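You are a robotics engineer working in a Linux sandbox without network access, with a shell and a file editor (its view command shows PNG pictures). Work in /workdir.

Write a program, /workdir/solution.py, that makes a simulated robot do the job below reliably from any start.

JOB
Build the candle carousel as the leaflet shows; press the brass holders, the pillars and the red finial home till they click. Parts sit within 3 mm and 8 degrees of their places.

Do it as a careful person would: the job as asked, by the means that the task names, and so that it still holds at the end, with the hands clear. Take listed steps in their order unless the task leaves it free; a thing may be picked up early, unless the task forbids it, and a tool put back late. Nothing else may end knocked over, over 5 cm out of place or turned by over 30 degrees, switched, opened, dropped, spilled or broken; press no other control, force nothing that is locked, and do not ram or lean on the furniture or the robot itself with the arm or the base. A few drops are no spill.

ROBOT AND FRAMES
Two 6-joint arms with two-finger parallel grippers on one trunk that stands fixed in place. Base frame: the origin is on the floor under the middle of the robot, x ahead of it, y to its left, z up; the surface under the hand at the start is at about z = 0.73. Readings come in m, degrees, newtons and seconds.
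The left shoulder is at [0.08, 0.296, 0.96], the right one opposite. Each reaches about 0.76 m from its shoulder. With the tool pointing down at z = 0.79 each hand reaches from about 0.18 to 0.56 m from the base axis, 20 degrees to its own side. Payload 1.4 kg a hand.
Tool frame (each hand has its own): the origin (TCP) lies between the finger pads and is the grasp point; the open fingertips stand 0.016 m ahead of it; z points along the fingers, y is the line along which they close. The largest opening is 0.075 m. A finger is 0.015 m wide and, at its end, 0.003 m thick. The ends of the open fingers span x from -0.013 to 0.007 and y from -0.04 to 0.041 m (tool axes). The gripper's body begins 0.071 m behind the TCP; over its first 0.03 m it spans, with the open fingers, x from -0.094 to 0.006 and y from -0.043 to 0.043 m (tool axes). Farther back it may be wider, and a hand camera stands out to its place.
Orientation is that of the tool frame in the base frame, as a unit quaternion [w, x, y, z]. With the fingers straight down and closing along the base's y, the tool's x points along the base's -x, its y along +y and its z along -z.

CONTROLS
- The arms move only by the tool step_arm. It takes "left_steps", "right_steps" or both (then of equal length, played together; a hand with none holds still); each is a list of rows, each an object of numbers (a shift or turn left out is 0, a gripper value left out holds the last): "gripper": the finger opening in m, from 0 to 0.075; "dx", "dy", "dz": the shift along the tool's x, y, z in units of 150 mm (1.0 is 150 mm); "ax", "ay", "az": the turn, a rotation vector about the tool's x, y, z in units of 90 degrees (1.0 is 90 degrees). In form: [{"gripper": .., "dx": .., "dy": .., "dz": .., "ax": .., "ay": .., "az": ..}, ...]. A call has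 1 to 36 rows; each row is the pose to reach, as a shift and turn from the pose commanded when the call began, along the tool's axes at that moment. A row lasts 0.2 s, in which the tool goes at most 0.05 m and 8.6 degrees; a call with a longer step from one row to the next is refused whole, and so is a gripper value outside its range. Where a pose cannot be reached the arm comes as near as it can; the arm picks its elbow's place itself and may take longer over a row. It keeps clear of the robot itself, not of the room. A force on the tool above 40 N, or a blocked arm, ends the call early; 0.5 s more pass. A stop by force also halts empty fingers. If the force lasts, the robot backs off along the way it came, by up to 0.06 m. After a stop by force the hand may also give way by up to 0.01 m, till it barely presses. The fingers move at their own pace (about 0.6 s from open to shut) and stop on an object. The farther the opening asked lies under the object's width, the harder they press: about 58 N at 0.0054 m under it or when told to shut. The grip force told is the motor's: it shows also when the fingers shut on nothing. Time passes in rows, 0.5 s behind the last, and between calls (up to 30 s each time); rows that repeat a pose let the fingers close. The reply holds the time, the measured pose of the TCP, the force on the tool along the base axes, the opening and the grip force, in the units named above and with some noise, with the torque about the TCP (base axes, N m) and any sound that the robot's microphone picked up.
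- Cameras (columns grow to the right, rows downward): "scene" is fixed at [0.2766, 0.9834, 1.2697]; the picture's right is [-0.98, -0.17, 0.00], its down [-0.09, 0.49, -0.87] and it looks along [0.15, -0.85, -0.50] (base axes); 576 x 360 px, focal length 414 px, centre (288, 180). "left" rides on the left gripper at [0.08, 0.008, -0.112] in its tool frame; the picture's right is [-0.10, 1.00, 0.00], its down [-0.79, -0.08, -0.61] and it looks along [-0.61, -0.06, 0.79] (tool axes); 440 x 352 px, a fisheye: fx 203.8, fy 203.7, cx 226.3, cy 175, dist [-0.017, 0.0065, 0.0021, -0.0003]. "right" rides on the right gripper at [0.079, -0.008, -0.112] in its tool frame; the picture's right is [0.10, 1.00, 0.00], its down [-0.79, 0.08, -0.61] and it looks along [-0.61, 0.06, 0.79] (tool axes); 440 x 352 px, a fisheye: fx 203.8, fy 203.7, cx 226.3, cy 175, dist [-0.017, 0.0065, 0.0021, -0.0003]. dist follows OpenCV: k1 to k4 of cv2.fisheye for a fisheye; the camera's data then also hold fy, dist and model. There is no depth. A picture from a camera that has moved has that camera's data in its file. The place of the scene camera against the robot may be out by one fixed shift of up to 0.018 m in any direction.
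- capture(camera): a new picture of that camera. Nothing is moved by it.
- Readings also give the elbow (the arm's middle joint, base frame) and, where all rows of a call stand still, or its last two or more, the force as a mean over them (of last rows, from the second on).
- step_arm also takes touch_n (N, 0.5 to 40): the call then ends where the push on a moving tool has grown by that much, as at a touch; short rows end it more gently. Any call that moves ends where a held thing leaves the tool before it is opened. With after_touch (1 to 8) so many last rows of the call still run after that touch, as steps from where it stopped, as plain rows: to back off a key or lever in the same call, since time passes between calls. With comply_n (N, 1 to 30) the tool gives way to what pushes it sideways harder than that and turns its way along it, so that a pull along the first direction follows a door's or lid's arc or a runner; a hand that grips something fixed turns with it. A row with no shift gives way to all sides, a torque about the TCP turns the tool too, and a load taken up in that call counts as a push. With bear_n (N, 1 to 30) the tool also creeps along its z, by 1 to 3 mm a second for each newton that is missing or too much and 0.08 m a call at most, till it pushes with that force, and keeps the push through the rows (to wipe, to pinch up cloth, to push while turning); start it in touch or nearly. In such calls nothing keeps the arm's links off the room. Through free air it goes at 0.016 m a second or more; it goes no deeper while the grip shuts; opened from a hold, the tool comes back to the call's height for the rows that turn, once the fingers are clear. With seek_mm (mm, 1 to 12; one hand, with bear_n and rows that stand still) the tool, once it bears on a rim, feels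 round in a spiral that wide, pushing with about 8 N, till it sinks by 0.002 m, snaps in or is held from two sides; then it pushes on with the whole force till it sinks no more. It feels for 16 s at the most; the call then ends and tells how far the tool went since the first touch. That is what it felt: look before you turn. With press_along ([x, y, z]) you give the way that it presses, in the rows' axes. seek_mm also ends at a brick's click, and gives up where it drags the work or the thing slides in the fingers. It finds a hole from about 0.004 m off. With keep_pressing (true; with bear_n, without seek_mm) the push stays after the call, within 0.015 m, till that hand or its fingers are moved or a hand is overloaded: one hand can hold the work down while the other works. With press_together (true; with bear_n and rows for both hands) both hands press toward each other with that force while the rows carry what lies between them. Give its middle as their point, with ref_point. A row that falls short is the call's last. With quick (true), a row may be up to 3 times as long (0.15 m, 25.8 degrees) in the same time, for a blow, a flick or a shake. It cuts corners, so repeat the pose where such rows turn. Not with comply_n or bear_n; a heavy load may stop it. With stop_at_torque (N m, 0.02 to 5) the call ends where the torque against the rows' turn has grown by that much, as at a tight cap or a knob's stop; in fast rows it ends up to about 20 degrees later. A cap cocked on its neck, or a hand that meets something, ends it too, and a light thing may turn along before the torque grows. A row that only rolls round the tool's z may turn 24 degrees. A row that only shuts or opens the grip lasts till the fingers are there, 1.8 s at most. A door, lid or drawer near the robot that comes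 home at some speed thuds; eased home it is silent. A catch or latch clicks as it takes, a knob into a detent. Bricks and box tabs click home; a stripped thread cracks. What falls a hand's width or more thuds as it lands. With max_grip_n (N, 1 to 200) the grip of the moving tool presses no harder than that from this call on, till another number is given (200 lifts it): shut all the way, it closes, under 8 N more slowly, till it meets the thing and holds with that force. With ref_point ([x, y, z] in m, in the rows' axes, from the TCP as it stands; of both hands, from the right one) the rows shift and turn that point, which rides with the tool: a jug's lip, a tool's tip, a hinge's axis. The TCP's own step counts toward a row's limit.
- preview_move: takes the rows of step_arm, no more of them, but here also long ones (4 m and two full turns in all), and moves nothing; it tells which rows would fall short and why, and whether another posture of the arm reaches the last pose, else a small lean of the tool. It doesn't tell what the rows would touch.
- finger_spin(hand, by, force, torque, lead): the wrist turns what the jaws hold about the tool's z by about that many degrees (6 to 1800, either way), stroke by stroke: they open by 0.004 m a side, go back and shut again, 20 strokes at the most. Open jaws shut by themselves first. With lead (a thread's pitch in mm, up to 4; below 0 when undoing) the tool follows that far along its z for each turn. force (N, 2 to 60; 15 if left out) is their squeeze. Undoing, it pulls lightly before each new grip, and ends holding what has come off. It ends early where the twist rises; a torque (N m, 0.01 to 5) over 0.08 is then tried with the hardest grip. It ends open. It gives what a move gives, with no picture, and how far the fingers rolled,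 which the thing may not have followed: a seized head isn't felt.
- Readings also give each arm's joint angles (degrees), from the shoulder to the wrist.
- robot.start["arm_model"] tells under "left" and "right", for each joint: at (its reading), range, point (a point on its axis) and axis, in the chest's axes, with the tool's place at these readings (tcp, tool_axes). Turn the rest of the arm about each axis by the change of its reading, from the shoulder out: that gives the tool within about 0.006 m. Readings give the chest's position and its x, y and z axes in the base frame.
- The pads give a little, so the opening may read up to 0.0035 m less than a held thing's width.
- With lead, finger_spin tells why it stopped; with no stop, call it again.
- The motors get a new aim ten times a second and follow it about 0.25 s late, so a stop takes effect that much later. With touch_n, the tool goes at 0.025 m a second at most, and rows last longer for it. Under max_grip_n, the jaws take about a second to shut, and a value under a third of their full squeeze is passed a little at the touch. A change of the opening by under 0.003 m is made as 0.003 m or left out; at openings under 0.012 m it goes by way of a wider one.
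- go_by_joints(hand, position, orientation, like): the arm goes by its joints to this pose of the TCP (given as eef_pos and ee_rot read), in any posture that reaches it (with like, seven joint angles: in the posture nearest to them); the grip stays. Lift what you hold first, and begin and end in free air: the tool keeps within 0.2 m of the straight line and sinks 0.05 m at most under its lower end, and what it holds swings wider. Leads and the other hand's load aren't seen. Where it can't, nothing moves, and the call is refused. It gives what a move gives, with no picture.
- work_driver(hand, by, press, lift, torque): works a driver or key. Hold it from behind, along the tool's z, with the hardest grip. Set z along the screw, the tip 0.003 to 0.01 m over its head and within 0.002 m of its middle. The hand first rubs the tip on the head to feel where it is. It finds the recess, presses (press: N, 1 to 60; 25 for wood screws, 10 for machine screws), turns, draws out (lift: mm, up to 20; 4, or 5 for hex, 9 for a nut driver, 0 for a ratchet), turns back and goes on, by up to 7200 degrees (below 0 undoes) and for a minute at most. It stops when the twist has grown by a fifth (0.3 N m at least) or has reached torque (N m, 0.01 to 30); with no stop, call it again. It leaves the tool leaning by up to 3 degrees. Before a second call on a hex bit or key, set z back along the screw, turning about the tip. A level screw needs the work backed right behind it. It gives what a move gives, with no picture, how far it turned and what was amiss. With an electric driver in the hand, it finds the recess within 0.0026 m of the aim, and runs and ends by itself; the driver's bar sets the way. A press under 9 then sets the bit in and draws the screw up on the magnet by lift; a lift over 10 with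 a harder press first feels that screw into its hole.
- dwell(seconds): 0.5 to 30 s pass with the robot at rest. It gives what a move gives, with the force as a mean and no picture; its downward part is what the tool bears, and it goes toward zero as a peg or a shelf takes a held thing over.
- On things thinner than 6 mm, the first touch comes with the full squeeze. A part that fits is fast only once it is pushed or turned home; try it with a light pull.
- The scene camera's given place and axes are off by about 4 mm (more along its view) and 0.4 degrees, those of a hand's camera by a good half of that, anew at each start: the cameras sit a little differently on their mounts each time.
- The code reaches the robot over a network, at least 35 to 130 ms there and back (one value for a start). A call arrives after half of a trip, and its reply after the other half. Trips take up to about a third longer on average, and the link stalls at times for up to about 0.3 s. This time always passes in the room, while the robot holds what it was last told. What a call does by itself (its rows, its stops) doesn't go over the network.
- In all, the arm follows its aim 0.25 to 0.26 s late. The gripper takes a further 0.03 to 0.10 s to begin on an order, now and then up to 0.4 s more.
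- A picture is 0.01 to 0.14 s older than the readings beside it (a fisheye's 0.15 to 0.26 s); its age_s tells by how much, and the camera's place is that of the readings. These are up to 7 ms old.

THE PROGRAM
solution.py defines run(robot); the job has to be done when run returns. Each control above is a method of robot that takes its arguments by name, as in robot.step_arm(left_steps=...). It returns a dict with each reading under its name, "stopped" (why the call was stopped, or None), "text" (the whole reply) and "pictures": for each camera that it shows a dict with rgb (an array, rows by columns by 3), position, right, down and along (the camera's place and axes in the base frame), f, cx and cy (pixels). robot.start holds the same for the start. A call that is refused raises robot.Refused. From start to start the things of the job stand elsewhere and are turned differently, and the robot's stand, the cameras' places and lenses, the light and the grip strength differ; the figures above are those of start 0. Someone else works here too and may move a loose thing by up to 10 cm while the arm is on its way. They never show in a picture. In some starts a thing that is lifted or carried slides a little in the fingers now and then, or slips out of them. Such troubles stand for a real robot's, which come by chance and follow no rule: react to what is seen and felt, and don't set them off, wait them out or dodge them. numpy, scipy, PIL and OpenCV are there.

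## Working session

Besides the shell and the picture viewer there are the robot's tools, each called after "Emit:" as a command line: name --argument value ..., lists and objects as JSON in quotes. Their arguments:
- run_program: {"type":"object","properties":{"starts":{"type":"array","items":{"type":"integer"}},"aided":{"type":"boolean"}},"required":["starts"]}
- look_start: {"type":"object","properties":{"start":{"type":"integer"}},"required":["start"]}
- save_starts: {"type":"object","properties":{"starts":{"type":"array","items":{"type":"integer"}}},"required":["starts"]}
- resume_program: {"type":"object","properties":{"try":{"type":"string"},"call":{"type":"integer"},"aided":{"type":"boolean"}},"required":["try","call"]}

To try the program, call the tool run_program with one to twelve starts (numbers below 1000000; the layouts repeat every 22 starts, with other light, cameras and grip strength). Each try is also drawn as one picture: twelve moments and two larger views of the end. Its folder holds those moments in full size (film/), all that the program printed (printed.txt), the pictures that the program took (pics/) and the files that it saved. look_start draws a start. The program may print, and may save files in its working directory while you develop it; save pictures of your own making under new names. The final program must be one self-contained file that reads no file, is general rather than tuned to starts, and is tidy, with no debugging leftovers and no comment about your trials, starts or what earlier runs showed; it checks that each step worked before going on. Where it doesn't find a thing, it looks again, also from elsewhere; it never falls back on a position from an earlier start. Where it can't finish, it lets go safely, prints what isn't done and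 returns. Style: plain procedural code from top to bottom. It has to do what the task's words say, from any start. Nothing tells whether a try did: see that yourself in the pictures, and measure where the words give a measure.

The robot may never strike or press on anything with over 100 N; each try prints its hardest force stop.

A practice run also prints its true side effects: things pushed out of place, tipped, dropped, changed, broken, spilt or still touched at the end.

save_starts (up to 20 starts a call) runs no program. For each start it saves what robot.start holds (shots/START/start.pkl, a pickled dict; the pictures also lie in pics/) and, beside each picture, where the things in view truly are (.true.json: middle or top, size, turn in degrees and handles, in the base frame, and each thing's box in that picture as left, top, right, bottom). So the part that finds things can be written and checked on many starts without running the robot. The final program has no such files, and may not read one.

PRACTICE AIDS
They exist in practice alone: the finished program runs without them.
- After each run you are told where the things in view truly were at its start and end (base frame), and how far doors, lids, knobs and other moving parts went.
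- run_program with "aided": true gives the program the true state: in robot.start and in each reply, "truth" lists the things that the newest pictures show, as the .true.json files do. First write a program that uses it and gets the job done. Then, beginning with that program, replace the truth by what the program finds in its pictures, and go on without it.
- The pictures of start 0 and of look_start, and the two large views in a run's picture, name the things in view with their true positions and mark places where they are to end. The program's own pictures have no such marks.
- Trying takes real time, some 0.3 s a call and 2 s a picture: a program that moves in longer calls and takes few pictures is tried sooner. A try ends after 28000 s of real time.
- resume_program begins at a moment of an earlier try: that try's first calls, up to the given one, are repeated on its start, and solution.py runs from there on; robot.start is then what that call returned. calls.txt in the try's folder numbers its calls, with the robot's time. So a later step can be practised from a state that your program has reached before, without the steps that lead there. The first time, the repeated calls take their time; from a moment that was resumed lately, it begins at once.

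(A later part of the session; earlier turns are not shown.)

```bash
cd /workdir && wc -l src/*
```

```text
   174 src/10_math.py
   109 src/20_model.py
   310 src/30_vision.py
   163 src/40_space.py
   319 src/50_arm.py
    43 src/60_watch.py
   120 src/70_find.py
   266 src/72_seek.py
   148 src/80_plan.py
   499 src/85_handle.py
    58 src/87_turn.py
   129 src/90_run.py
  2338 total
```

```bash
cd /workdir && cat src/85_handle.py
```

```text
# ---------------------------------------------------------------- taking a part and laying it down

def holding(hand, name):
    width = GRIPS[WORLD[name]['kind']][0] / 1000
    return max(width - .005, .002) < ARM[hand]['opening'] < width + .011


def raised(T, height):
    return pose(UP * height) @ T


def in_grip(hand, name, shift, rotation):
    """The covariance of a held part's pose: it slides along the pads, and turns most easily about the line between them."""
    R, arm, turns = where(hand)[:3, :3], np.eye(6), (rotation, 2 * rotation, rotation)
    arm[:3, 3:] = np.cross(np.eye(3), where(name)[:3, 3] - apply(where(hand), PAD)).T
    if WORLD[name]['kind'] == 'crossbar':
        along = unit(np.cross(R[:, 1], np.cross(where(name)[:3, 1], R[:, 1])))
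        R, turns = np.column_stack([along, R[:, 1], np.cross(along, R[:, 1])]), (1 if flat(hand) else rotation, 2 * rotation, .7)
    A = arm @ block_diag(R, R)
    return A @ spread((shift, .7, shift), turns) @ A.T


def flat(hand):
    """Whether the pads lie flat on the crossbar's sides."""
    return ARM[hand]['opening'] < .024


def true_up(hand, name):
    """Sets a crossbar that is measured askew between the pads square to them."""
    pad = where(hand) @ pose(PAD)
    R = (inv(pad) @ where(name))[:3, :3]
    axis, square = (R[:, 0], R[:, 0] * [0, 1, 0]) if flat(hand) else (R[:, 1], R[:, 1] * [1, 0, 1])
    if WORLD[name]['kind'] == 'crossbar' and angle(axis, square) > 2.5:
        put(name, pad @ pose(R=aligned(axis, square)) @ inv(pad) @ where(name))


def standoff(hand, name, T):
    """The pose from which the open hand goes straight to the tool pose T."""
    options = np.array([backed(T, length) for length in (.045, .055, .07, .085, .1)])
    Q = inverse(hand, options)
    gap = room(hand, Q, hand_balls(opening_for(name)), obstacles(hand, other_arm=False))
    return options[np.argmax(np.minimum(gap, .012) - (leeway(Q) < 1) - 1e-4 * np.arange(len(Q)))]


def let_go(robot, hand, name, parent):
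    """Opens the fingers and draws them back; the part now rides on its new parent."""
    grip(robot, hand, opening_for(name))
    add(name, where(name), parent)
    glide(robot, hand, standoff(hand, name, where(hand)), .014)


def lose(robot, name):
    """Forgets where a part was, and looks for it. Meanwhile the hands keep clear of that place, as it may be there after all."""
    near = middle(name)
    say('LOST', name, rel(name))  #D
    if WORLD[name]['parent'] not in SIDE:
        SHUNNED.extend(body for body in bodies(('seen', 'solid')) if body['names'][0] == name)
    del WORLD[name]
    for hand in SIDE:
        if where(hand)[2, 3] < MAT + .12 and room(hand, ARM[hand]['true'][None], own_balls(hand), obstacles(hand))[0] < .02:
            glide(robot, hand, backed(where(hand), .04), .014)
    survey(robot, near=near)
    SHUNNED.clear()


def widest(hand, name, T):
    """The widest opening with which the hand can safely come to the tool pose T. It may come nearer to the ground than to other things."""
    Q = inverse(hand, np.array([backed(T, length) for length in (0, .02, .045)]))
    scene = [dict(body, T=raised(body['T'], -.008 * (body['colour'] in ('mat', 'table')))) for body in obstacles(hand, [name], False)]
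    openings = opening_for(name) + np.array([.024, .016, .008, .004, 0])
    gap = np.array([room(hand, Q, hand_balls(opening), scene).min() for opening in openings])
    return openings[np.argmax(gap >= np.minimum(gap[-1] - .0005, (openings - GRIPS[WORLD[name]['kind']][0] / 1000) / 2).clip(max=.01))]


def square_up(name, T):
    """Turns the frame of a round part about its axis until the tool pose T closes along its y."""
    if WORLD[name]['kind'] not in ('crossbar', 'turntable', 'fan'):
        x, y, _ = T[:3, 1] @ where(name)[:3, :3]
        put(name, where(name) @ spin(2, np.arctan2(y, x) - np.pi / 2))


def approach(robot, name, seats, detour):
    """Brings an open hand before a part and has a close look; returns the hand and its pose for the grip, or None."""
    thing, side_looks = WORLD[name], 0
    for _ in range(6):
        cost, hand, T = plan(name, seats, detour)
        say('  plan', name, rel(name), 'cost %.1f' % cost, hand, '' if hand is None else lean_of(inv(where(name)) @ T))  #D
        if hand is None:
            break
        square_up(name, T)
        hold, before = inv(where(name)) @ T, where(name)
        make_room(robot, hand)
        if not go(robot, hand, standoff(hand, name, T), widest(hand, name, T)):
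            TRIED.setdefault(name, []).append(T)
            continue
        view = look(robot, hand, bare=True)
        found = still_there(name, view) or hidden(name, view) or thing['seat']
        if found and thing['lead'] < .15 and not side_looks:
            side_looks, found, hand = 1, look_closer(robot, name), None
        if not found:
            TRIED.setdefault(name, []).append(T)
            lose(robot, name)
            break
        if thing['kind'] in ('turntable', 'crossbar'):
            options = where(name) @ likes(thing['kind']) @ hold
        else:
            options = [pose(where(name)[:3, 3], aligned(before[:3, 2], where(name)[:3, 2]) @ before[:3, :3]) @ hold]
        kept = min(options, key=lambda option: norm(change(T, option)))
        if hand and apart(T, kept) < .018:
            if strain(hand, name, kept, .04) + min(choose(hand, name, hold[None], seats, detour)[0][0], TUMBLE) < cost + 1:
                return hand, kept
    return None, None


def regard(hand, name, views):
    """Measures a held part anew, from several guesses at how it has slid or turned between the pads. Returns the share of its edges found.
    A large turn is believed only if it fits well."""
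    kind, pad = WORLD[name]['kind'], where(hand) @ pose(PAD)
    true_up(hand, name)
    slides = pose(np.outer((0, -.01, -.005, .005, .01, .015, .02), unit(pad[:3, 1] * pad[2, 1] - UP)))
    tips = pad @ spin(1, np.radians([-6, 6] if kind == 'crossbar' and len(views) > 1 else [])) @ inv(pad)
    examine(name, views, np.vstack([slides, tips]) @ where(name), in_grip(hand, name, 2, 2.5))
    share, before, small = fit({name: in_grip(hand, name, 1, 1)}, views), where(name), kind in ('holder', 'fir', 'finial')
    if share < .45 and (small or len(views) > 1):
        turns = np.radians(range(0, 360, 20) if small else (0, -15, 15, -30, 30))
        examine(name, views, pad @ spin(1, turns) @ inv(pad) @ before, in_grip(hand, name, 4, 4))
        if angle(before[:3, 2], where(name)[:3, 2]) > 20 and fit({name: in_grip(hand, name, 1, 1)}, views) < max(share + .1, .55 * small):
            put(name, before)
    return fit({name: in_grip(hand, name, 1, 1)}, views)


def take(robot, name, seats, detour):
    """Grips a part, and lifts it unless it is already in its seat; returns the hand that has it, or None."""
    thing = WORLD[name]
    hand, T = approach(robot, name, seats, detour)
    if hand is None:
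        return None
    TRIED.setdefault(name, []).append(T)
    hold = inv(where(name)) @ T
    if apart(where(hand), standoff(hand, name, T)) > .006:
        glide(robot, hand, standoff(hand, name, T), .014)
    glide(robot, hand, backed(T, .002))
    view = look(robot, hand)
    start = where(name)  #D
    share = fit({name: spread((1.5, 1.5, .7), 1.5)}, [view] + thing['views'][:1])
    total, area = cover(name, [view], [evidence(view, (name,))])
    say('  at', name, 'share %.2f cover %.2f' % (share, total / (area + 30)), mm(change(start, where(name))).round(1), 'miss', (apply(inv(T), apply(where(hand), PAD)) - PAD) * 1000)  #D
    if area > 60 and total < 0 and share < .3:
        lose(robot, name)
        return None
    if (apply(inv(T), apply(where(hand), PAD)) - PAD)[2] < -.008:
        glide(robot, hand, standoff(hand, name, T), .014)
        return None
    settle(robot, hand, PAD, apply(where(name) @ hold, PAD), np.full(3, .0016), 3)
    opening = min(ARM[hand]['opening'], WIDE)
    grip(robot, hand, 0)
    if not holding(hand, name):
        say('  MISSED', name, ARM[hand]['opening'])  #D
        grip(robot, hand, opening)
        lose(robot, name)
        return None
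    G = inv(where(hand)) @ where(name)
    G[1, 3] -= apply(G, apply(hold, PAD))[1]
    add(name, where(hand) @ G, hand)
    thing['views'] = []
    if not thing['seat']:
        del TRIED[name]
        thing['boldness'] = 0
        glide(robot, hand, raised(where(hand), .04))
    view = look(robot, hand, touched=bool(thing['seat']))
    if holding(hand, name):
        thing['share'] = regard(hand, name, [view])
    say('  held', name, 'opening %.1f share %.2f' % (ARM[hand]['opening'] * 1000, thing['share']), 'moved', mm(change(G, thing['T'])).round(1), lean_of(inv(thing['T'])))  #D
    rekeep(1)  #D
    return hand


def within_reach(hand, T):
    q = inverse(hand, T)
    return leeway(q) > -4 and room(hand, q[None], hand_balls(ARM[hand]['opening']), obstacles(hand, other_arm=False))[0] > -.004


def lay_down(robot, hand, name, goal):
    """Puts the part down at a rest on the mat."""
    if not go(robot, hand, raised(goal @ inv(WORLD[name]['T']), .025)):
        return False
    view = look(robot, hand)
    if not holding(hand, name):
        return False
    regard(hand, name, [view])
    T = raised(goal @ inv(WORLD[name]['T']), .002)
    if angle(T[:3, 2], where(hand)[:3, 2]) > 20 or not within_reach(hand, T):
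        say('  rest out of reach', lean_of(inv(WORLD[name]['T'])))  #D
        return False
    glide(robot, hand, T, .005)
    low = goal[2, 3] + resting(WORLD[name]['kind'], where(name)[:3, :3]) - resting(WORLD[name]['kind'], goal[:3, :3])
    settle(robot, hand, WORLD[name]['T'][:3, 3], np.r_[where(name)[:2, 3], low + .0005], np.array([.01, .01, .001]), 2)
    let_go(robot, hand, name, None)
    say('  laid', name, rel(name))  #D
    view = look(robot, hand)
    if not still_there(name, view) and not hidden(name, view):
        lose(robot, name)
    return True


# ---------------------------------------------------------------- seating a part

SNAPS = ('holder', 'pillar', 'finial')
FLEX = np.array([900, 600, 900, 300, 300, 300])


def seat_pose(seat):
    parent, place = seat
    return where(parent) @ pose(np.array(place) / 1000)


def offset(name, seat):
    return apply(inv(seat_pose(seat)), where(name)[:3, 3])


def follow_turntable(views, turning=True, tip=None):
    """The seated turntable turns at a breath, and leans in its bearing as far as the crossbar lets it."""
    T, lean = where('turntable'), .3 if seated('crossbar') else 2.5
    if 'crossbar' in WORLD and threaded('crossbar') and not seated('crossbar'):
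        put('turntable', pose(T[:3, 3], aligned(T[:3, 2], middle('crossbar') - T[:3, 3]) @ T[:3, :3]))
        lean = .8
    fit({'turntable': spread((.3, .3, .1), (lean, lean, .1))}, views, wide=True)
    if turning:
        face_holes(views, tip)
        fit({'turntable': spread((.3, .3, .1), (lean / 3, lean / 3, 4))}, views)


def follow_base(views):
    """Searches more widely for a base that is not where it was."""
    before, share = where('base'), fit({'base': spread((.5, .5, .01), (.01, .01, .3))}, views)
    if share < .3:
        found = [fit({'base': spread((reach, reach, .01), (.01, .01, 5))}, views, wide=True) for reach in (25, 15, 5)][-1]
        say('   BASE share %.2f -> %.2f' % (share, found), mm(change(before, where('base'))).round(1))  #D
        if found < share + .2:
            put('base', before)


def measure(robot, hand, name, seat, touched=False):
    """Measures the held part and its seat with both cameras. A part that shows worse than before may have slid in the fingers."""
    thing, views = WORLD[name], [look(robot, h, touched=touched) for h in (hand, OTHER[hand])]
    if touched:
        follow_base(views)
    true_up(hand, name)
    free = {name: in_grip(hand, name, 1.5, 2.5), 'base': spread((1, 1, .01), (.01, .01, 1.5))}
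    if seat[0] == 'turntable' or thing['kind'] == 'crossbar':
        follow_turntable(views, thing['kind'] == 'fir', where(name)[:3, 3] if offset(name, seat)[2] < .005 else None)
        free['turntable'] = spread((.3, .3, .1), (.5, .5, 3))
    free.update({view['hand']: view['cov'] + spread(1.5, .3) for view in views})
    share = fit(free, views, wide=touched)
    if share < max(.35, thing['share'] - .15) and holding(hand, name):
        regard(hand, name, views)
        share = fit(free, views)
    thing['share'] = share
    rekeep(2)  #D
    say('   measure %.2f' % share, 'off', (offset(name, seat) * 1000).round(1), 'tilt', D((inv(seat_pose(seat)) @ where(name))[:2, 2]).round(1), 'F', ARM[hand]['force'].round(0), 'TT', D(where('turntable')[:2, 2]).round(1) if 'turntable' in free else '', 'yaw %.1f open %.1f' % (D(change(squared(name, seat, 0), where(name))[5]), ARM[hand]['opening'] * 1000) if thing['kind'] == 'crossbar' else '')  #D


def squared(name, seat, height):
    """The part's pose when it is set square above its seat."""
    T, R = seat_pose(seat), where(name)[:3, :3]
    if WORLD[name]['kind'] == 'crossbar':
        R = (where('base') @ spin(1, WORLD[name]['roll']) @ spin(2, np.pi * (R[:, 1] @ where('base')[:3, 1] < 0)))[:3, :3]
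    else:
        R = aligned(R[:, 2], T[:3, 2]) @ R
    return pose(apply(T, UP * height), R)


def rims(kind, seat):
    """The rims that a part meets on its way down. For each: the seat to aim at, the rim's height above it, the part's points that meet it,
    and how far these must lie under it to have passed."""
    entry, tip, spindle = GRIPS[kind][3] / 1000, np.zeros((1, 3)), ('turntable', (0, 0, 135 - SPINDLE))
    if kind == 'crossbar':
        return [(spindle, entry, tip, .0055), (spindle, .0185, tip, .0014), (seat, .014, np.array([(x, y, 0) for x, y in PILLAR_HOLES]) / 1000, .003)]
    return [(seat, entry, tip, .0035 if kind == 'fir' else .0022)]


def above(name, rim):
    place, entry, feet, _ = rim
    return apply(inv(seat_pose(place)) @ where(name), feet)[:, 2].max() - entry


def threaded(name):
    return WORLD[name]['kind'] == 'crossbar' and WORLD[name]['seat'] is not None


def rims_passed(name, seat):
    kind = WORLD[name]['kind']
    stages, play = rims(kind, seat), .02 if threaded(name) else .005 if kind in ('fir', 'holder', 'pillar', 'finial') else .009
    return (norm(offset(name, stages[0][0])[:2]) < play) * np.cumprod([above(name, rim) < -rim[3] for rim in stages]).sum()


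def aim(robot, hand, name, rim, aside):
    """Sets the part just above a rim, such that a turn of the shoulder alone lands it there."""
    place, entry, feet, _ = rim
    arc = jacobian(hand, ARM[hand]['true'], where(name)[:3, 3])[:3, 1]
    for _ in range(2):
        targets = apply(squared(name, place, entry), feet) + aside + arc * np.clip(above(name, rim), .001, .005 if len(feet) == 1 else .0015) / arc[2]
        settle(robot, hand, apply(WORLD[name]['T'], feet), targets, np.array([.0004, .0004, .002]) + .0003 * (len(feet) - 1), 3)
    say('   aimed', ((apply(where(name), feet) - arc * above(name, rim) / arc[2] - apply(squared(name, place, entry), feet)) * 1000)[:, :2].round(1).ravel(), 'from %.1f' % (above(name, rim) * 1000))  #D


def loading(hand, q, point):
    """By how much the motors' aims must lead for each newton with which a point of the tool is to press straight down."""
    return -jacobian(hand, q, point)[2] * (1 / STIFFNESS + 1 / FLEX)


def push(robot, hand, name, drop, depth, forces, count, vigour=.2):
    """Lands the part from the height `drop`, then pushes it down by `depth` with a growing force while the wrist wobbles."""
    arm, lag = ARM[hand], friction(hand, ARM[hand]['true'])
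    J, load = jacobian(hand, arm['true'], where(name)[:3, 3])[:3], loading(hand, arm['true'], where(name)[:3, 3])
    start, land = arm['q'] + arm['sag'] + JOINT[1] * lag, -JOINT[1] * max(drop, 0) / J[2, 1]
    Q = [start + land * f for f in (0, .25, .5, .75, 1, 1, 1) if drop > 0]
    if depth > .008:
        sink = inverse(hand, raised(where(hand), -depth)) - arm['true']
        start = start + (1 - JOINT[1]) * lag * np.clip(sink / np.radians(1), -1, 1)
    else:
        ease_of = np.diag([.01, 1, .05, 1, 1, .05])
        sink = ease_of @ J.T @ np.linalg.solve(J @ ease_of @ J.T + 1e-4 * np.eye(3), -UP * depth)
    for i, (f, force) in enumerate(zip(np.linspace(0, 1, count), np.linspace(*forces, count))):
        growth = min(1.5 * f, 1) if drop > 0 else 1
        swing = (lag + growth * (.6 * lag + vigour * min(force, 10) * norm(J.T) / STIFFNESS)) * (i < count - 1)
        twisting = (WORLD[name]['kind'] == 'crossbar') * np.cos(i * 2.1)
        Q.append(start + land + sink * f + force * load + swing * [0, 0, 0, np.cos(i * np.pi / 2), np.sin(i * np.pi / 2), twisting])
    done = command(robot, hand, np.array(Q))
    say('   pushed %.0f N' % forces[1], 'reads', (offset_now(name) * 1000).round(1), 'F', arm['force'].round(0))  #D
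    relax(robot, hand)
    return done


def relax(robot, hand):
    """Takes the load off the arm where it is."""
    arm = ARM[hand]
    command(robot, hand, np.linspace(arm['aim'], arm['q'] + arm['sag'] - .5 * JOINT[1] * friction(hand, arm['true']), 4)[1:])


def enter(robot, hand, name, seat):
    """Works the part past each rim on its way; tells whether it did. It is never lifted back over a rim."""
    thing, kind, landed = WORLD[name], WORLD[name]['kind'], False
    stages, tries = rims(kind, seat), [0, 0, 0]
    while holding(hand, name) and (stage := rims_passed(name, seat)) < len(stages) and tries[stage] < 6:
        rim, tries[stage], thing['seat'] = stages[stage], tries[stage] + 1, seat if stage else None
        place, entry, _, depth = rim
        vigour = min(.05 + .15 * tries[stage], .7) if kind in ('holder', 'pillar') else .2
        astray = not stage and norm(offset(name, place)[:2]) > .004
        if landed and kind != 'crossbar' and not astray and above(name, rim) < (-.001 if kind == 'fir' else -.0003):
            landed = False
            push(robot, hand, name, 0, .003, (3, 8), 12, (vigour + .2) / 2)
        else:
            if astray and above(name, rim) < .001:
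                glide(robot, hand, raised(where(hand), .004 - above(name, rim)))
            T = squared(name, place, entry + (.001 if stage == 2 else .006)) @ inv(thing['T'])
            if not within_reach(hand, T):
                say('   out of reach', D(inverse(hand, T)).round(), lean_of(inv(thing['T'])))  #D
                break
            glide(robot, hand, T)
            measure(robot, hand, name, seat)
            if rims_passed(name, seat) != stage or not holding(hand, name) or max(above(name, rim), norm(offset(name, place)[:2])) > .014:
                continue
            landed, forces = True, ((0, 1.5), (1, 3), (1, 3))[stage] if kind == 'crossbar' else (1, 4)
            aim(robot, hand, name, rim, RNG.standard_normal(3) * [.0007, .0007, 0] * (tries[stage] > 2))
            push(robot, hand, name, above(name, rim) + .0015, max(depth - .0015, .002), forces, 16, vigour)
            if above(name, rim) > .002:
                thing['share'] = 1
        measure(robot, hand, name, seat, True)
    return holding(hand, name) and rims_passed(name, seat) == len(stages)


def lower(robot, hand, name, seat):
    """Lets an entered part down to its seat, as far as it goes with little force."""
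    for attempt in range(1 if WORLD[name]['kind'] == 'crossbar' else 3):
        height = offset(name, seat)[2]
        if height < .0015 + .0005 * attempt or not holding(hand, name):
            return
        push(robot, hand, name, 0, height, (1, 3 + 2 * attempt), int(8 + 500 * height))
        measure(robot, hand, name, seat, True)


def clicked():
    return any('snap' in sound or 'click' in sound for sound in SOUNDS)


def press(robot, hand, name):
    """Presses harder and harder until the part clicks."""
    WORLD[name]['presses'] += 1
    for forces in ((2, 9), (6, 15), (10, 21), (14, 27), (18, 32))[:3 + WORLD[name]['presses']]:
        if clicked() or not holding(hand, name) or not push(robot, hand, name, 0, .003, forces, 9):
            return


def surroundings(name, seat):
    """Points around the places where a part meets its seat."""
    around = np.array([(x, y, z) for x, y in ((.01, 0), (-.01, 0), (0, .01), (0, -.01)) for z in (.002, .012, .03)])
    stages = rims(WORLD[name]['kind'], seat)
    return apply(seat_pose(seat), np.vstack([around + foot + UP * entry for _, entry, feet, _ in stages[::2] for foot in feet]))


def inspect(robot, hand, name, seat):
    """Measures a part that was let go: it is home, or where it was left. Returns the share of its edges found, and the views."""
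    kind, left, results = WORLD[name]['kind'], WORLD[name]['T'], []
    views = [look(robot, h, touched=True) for h in (hand, OTHER[hand])]
    for home in (True, False)[:1 + (offset(name, seat)[2] > .002)]:
        put(name, squared(name, seat, 0) if home else where(seat[0]) @ left)
        if seat[0] == 'turntable' or kind == 'turntable':
            follow_turntable(views, kind in ('fir', 'turntable'))
        results.append((fit({name: spread((1, 1, 3), 2 if home else 3)}, views, wide=True), where(name)))
    share, T = max(results, key=lambda result: result[0])
    put(name, T)
    rekeep(2)  #D
    say('  SEATED?', name, 'click', clicked(), 'share', *['%.2f' % r[0] for r in results], 'off', (offset(name, seat) * 1000).round(1), 'tilt', D((inv(seat_pose(seat)) @ where(name))[:2, 2]).round(1))  #D
    audit(views)  #D
    return share, views


def missing(name, views):
    """Whether the views plainly show something else where a part should be."""
    total, area = cover(name, views, [evidence(view, (name,)) for view in views])
    return area > 150 and total < -.55 * area


def check_standing(robot, views):
    """Looks again at any fir or candle that no longer shows in its seat, and searches for it if it has fallen."""
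    for name in [name for name in WORLD if WORLD[name]['kind'] in ('fir', 'candle')]:
        if seated(name) and missing(name, views):
            point = middle(name)
            say('  where is', name)  #D
            hand = min(SIDE, key=lambda h: norm(point - SHOULDER[h]))
            make_room(robot, hand)
            watch(robot, hand, point[None], point - where('base')[:3, 3] + [0, 1e-6, 0])
            views = [look(robot, hand, bare=True), look_down(robot, hand, point)]
            if WORLD[name]['kind'] == 'fir':
                follow_turntable(views)
            if missing(name, views):
                lose(robot, name)


def check(robot, hand, name, seat):
    """Finds out whether a part that was let go is home, only part of the way in, or gone."""
    thing, snaps = WORLD[name], WORLD[name]['kind'] in SNAPS
    on_spindle = thing['kind'] in ('crossbar', 'fan') and rims_passed(name, seat)
    share, views = inspect(robot, hand, name, seat)
    if not (snaps and clicked()) and (share < .4 or offset(name, seat)[2] > .0022 or snaps):
        X = surroundings(name, seat)
        watch(robot, OTHER[hand], X, X.mean(0) - (where(hand) @ ARM[hand]['mount'])[:3, 3])
        share, views = inspect(robot, hand, name, seat)
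    home = offset(name, seat)[2] < (.001 if snaps else .0025) and (not snaps or thing['presses'] > 1)
    if snaps and clicked() or on_spindle or share > .28 and norm(offset(name, seat)[:2]) < .008:
        thing.update(seat=seat, seated=home or snaps and clicked(), lead=1)
        if snaps and thing['seated']:
            put(name, squared(name, seat, 0))
    else:
        lose(robot, name)
    check_standing(robot, views)


def leave(robot, hand, name, seat):
    """Lets go of a part in its seat."""
    let_go(robot, hand, name, seat[0])
    WORLD[name]['roll'] = 0
    check(robot, hand, name, seat)


def insert(robot, hand, name, seat, goal):
    """Puts the held part into its seat, lets go and checks it. A part that does not get all the way in stays in the hand."""
    thing, other, kind = WORLD[name], OTHER[hand], WORLD[name]['kind']
    entry, T, X = GRIPS[kind][3] / 1000, goal @ inv(thing['T']), surroundings(name, seat)
    NOW['seat'] = seat  #D
    start = raised(T, entry + (.024 if leeway(inverse(hand, raised(T, entry + .024))) > 2 else .014))
    if not thing['seat'] and not go(robot, hand, start):
        return
    q = inverse(hand, T)
    ahead = [q, q + 7 * loading(hand, q, goal[:3, 3]), inverse(hand, backed(T, .05))]
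    watch(robot, other, X, X.mean(0) - (where(hand) @ ARM[hand]['mount'])[:3, 3], ahead)
    if not holding(hand, name):
        return
    SOUNDS.clear()
    thing.update(share=1, roll=(inv(where('base')) @ goal)[0, 2])
    measure(robot, hand, name, seat, True)
    now = squared(name, seat, 0) @ inv(thing['T'])
    if not rims_passed(name, seat) and apart(T, now) > .008 and strain(hand, name, now, entry) > 3 + strain(hand, name, T, entry):
        say('  hold changed', lean_of(inv(thing['T'])))  #D
        return
    if not enter(robot, hand, name, seat):
        thing['seat'] = seat if rims_passed(name, seat) else None
        if holding(hand, name) and not thing['seat']:
            glide(robot, hand, raised(where(hand), max(entry + .014 - offset(name, seat)[2], .005)))
        return
    if kind in SNAPS:
        park(robot, other)
        press(robot, hand, name)
    else:
        lower(robot, hand, name, seat)
    leave(robot, hand, name, seat)
```

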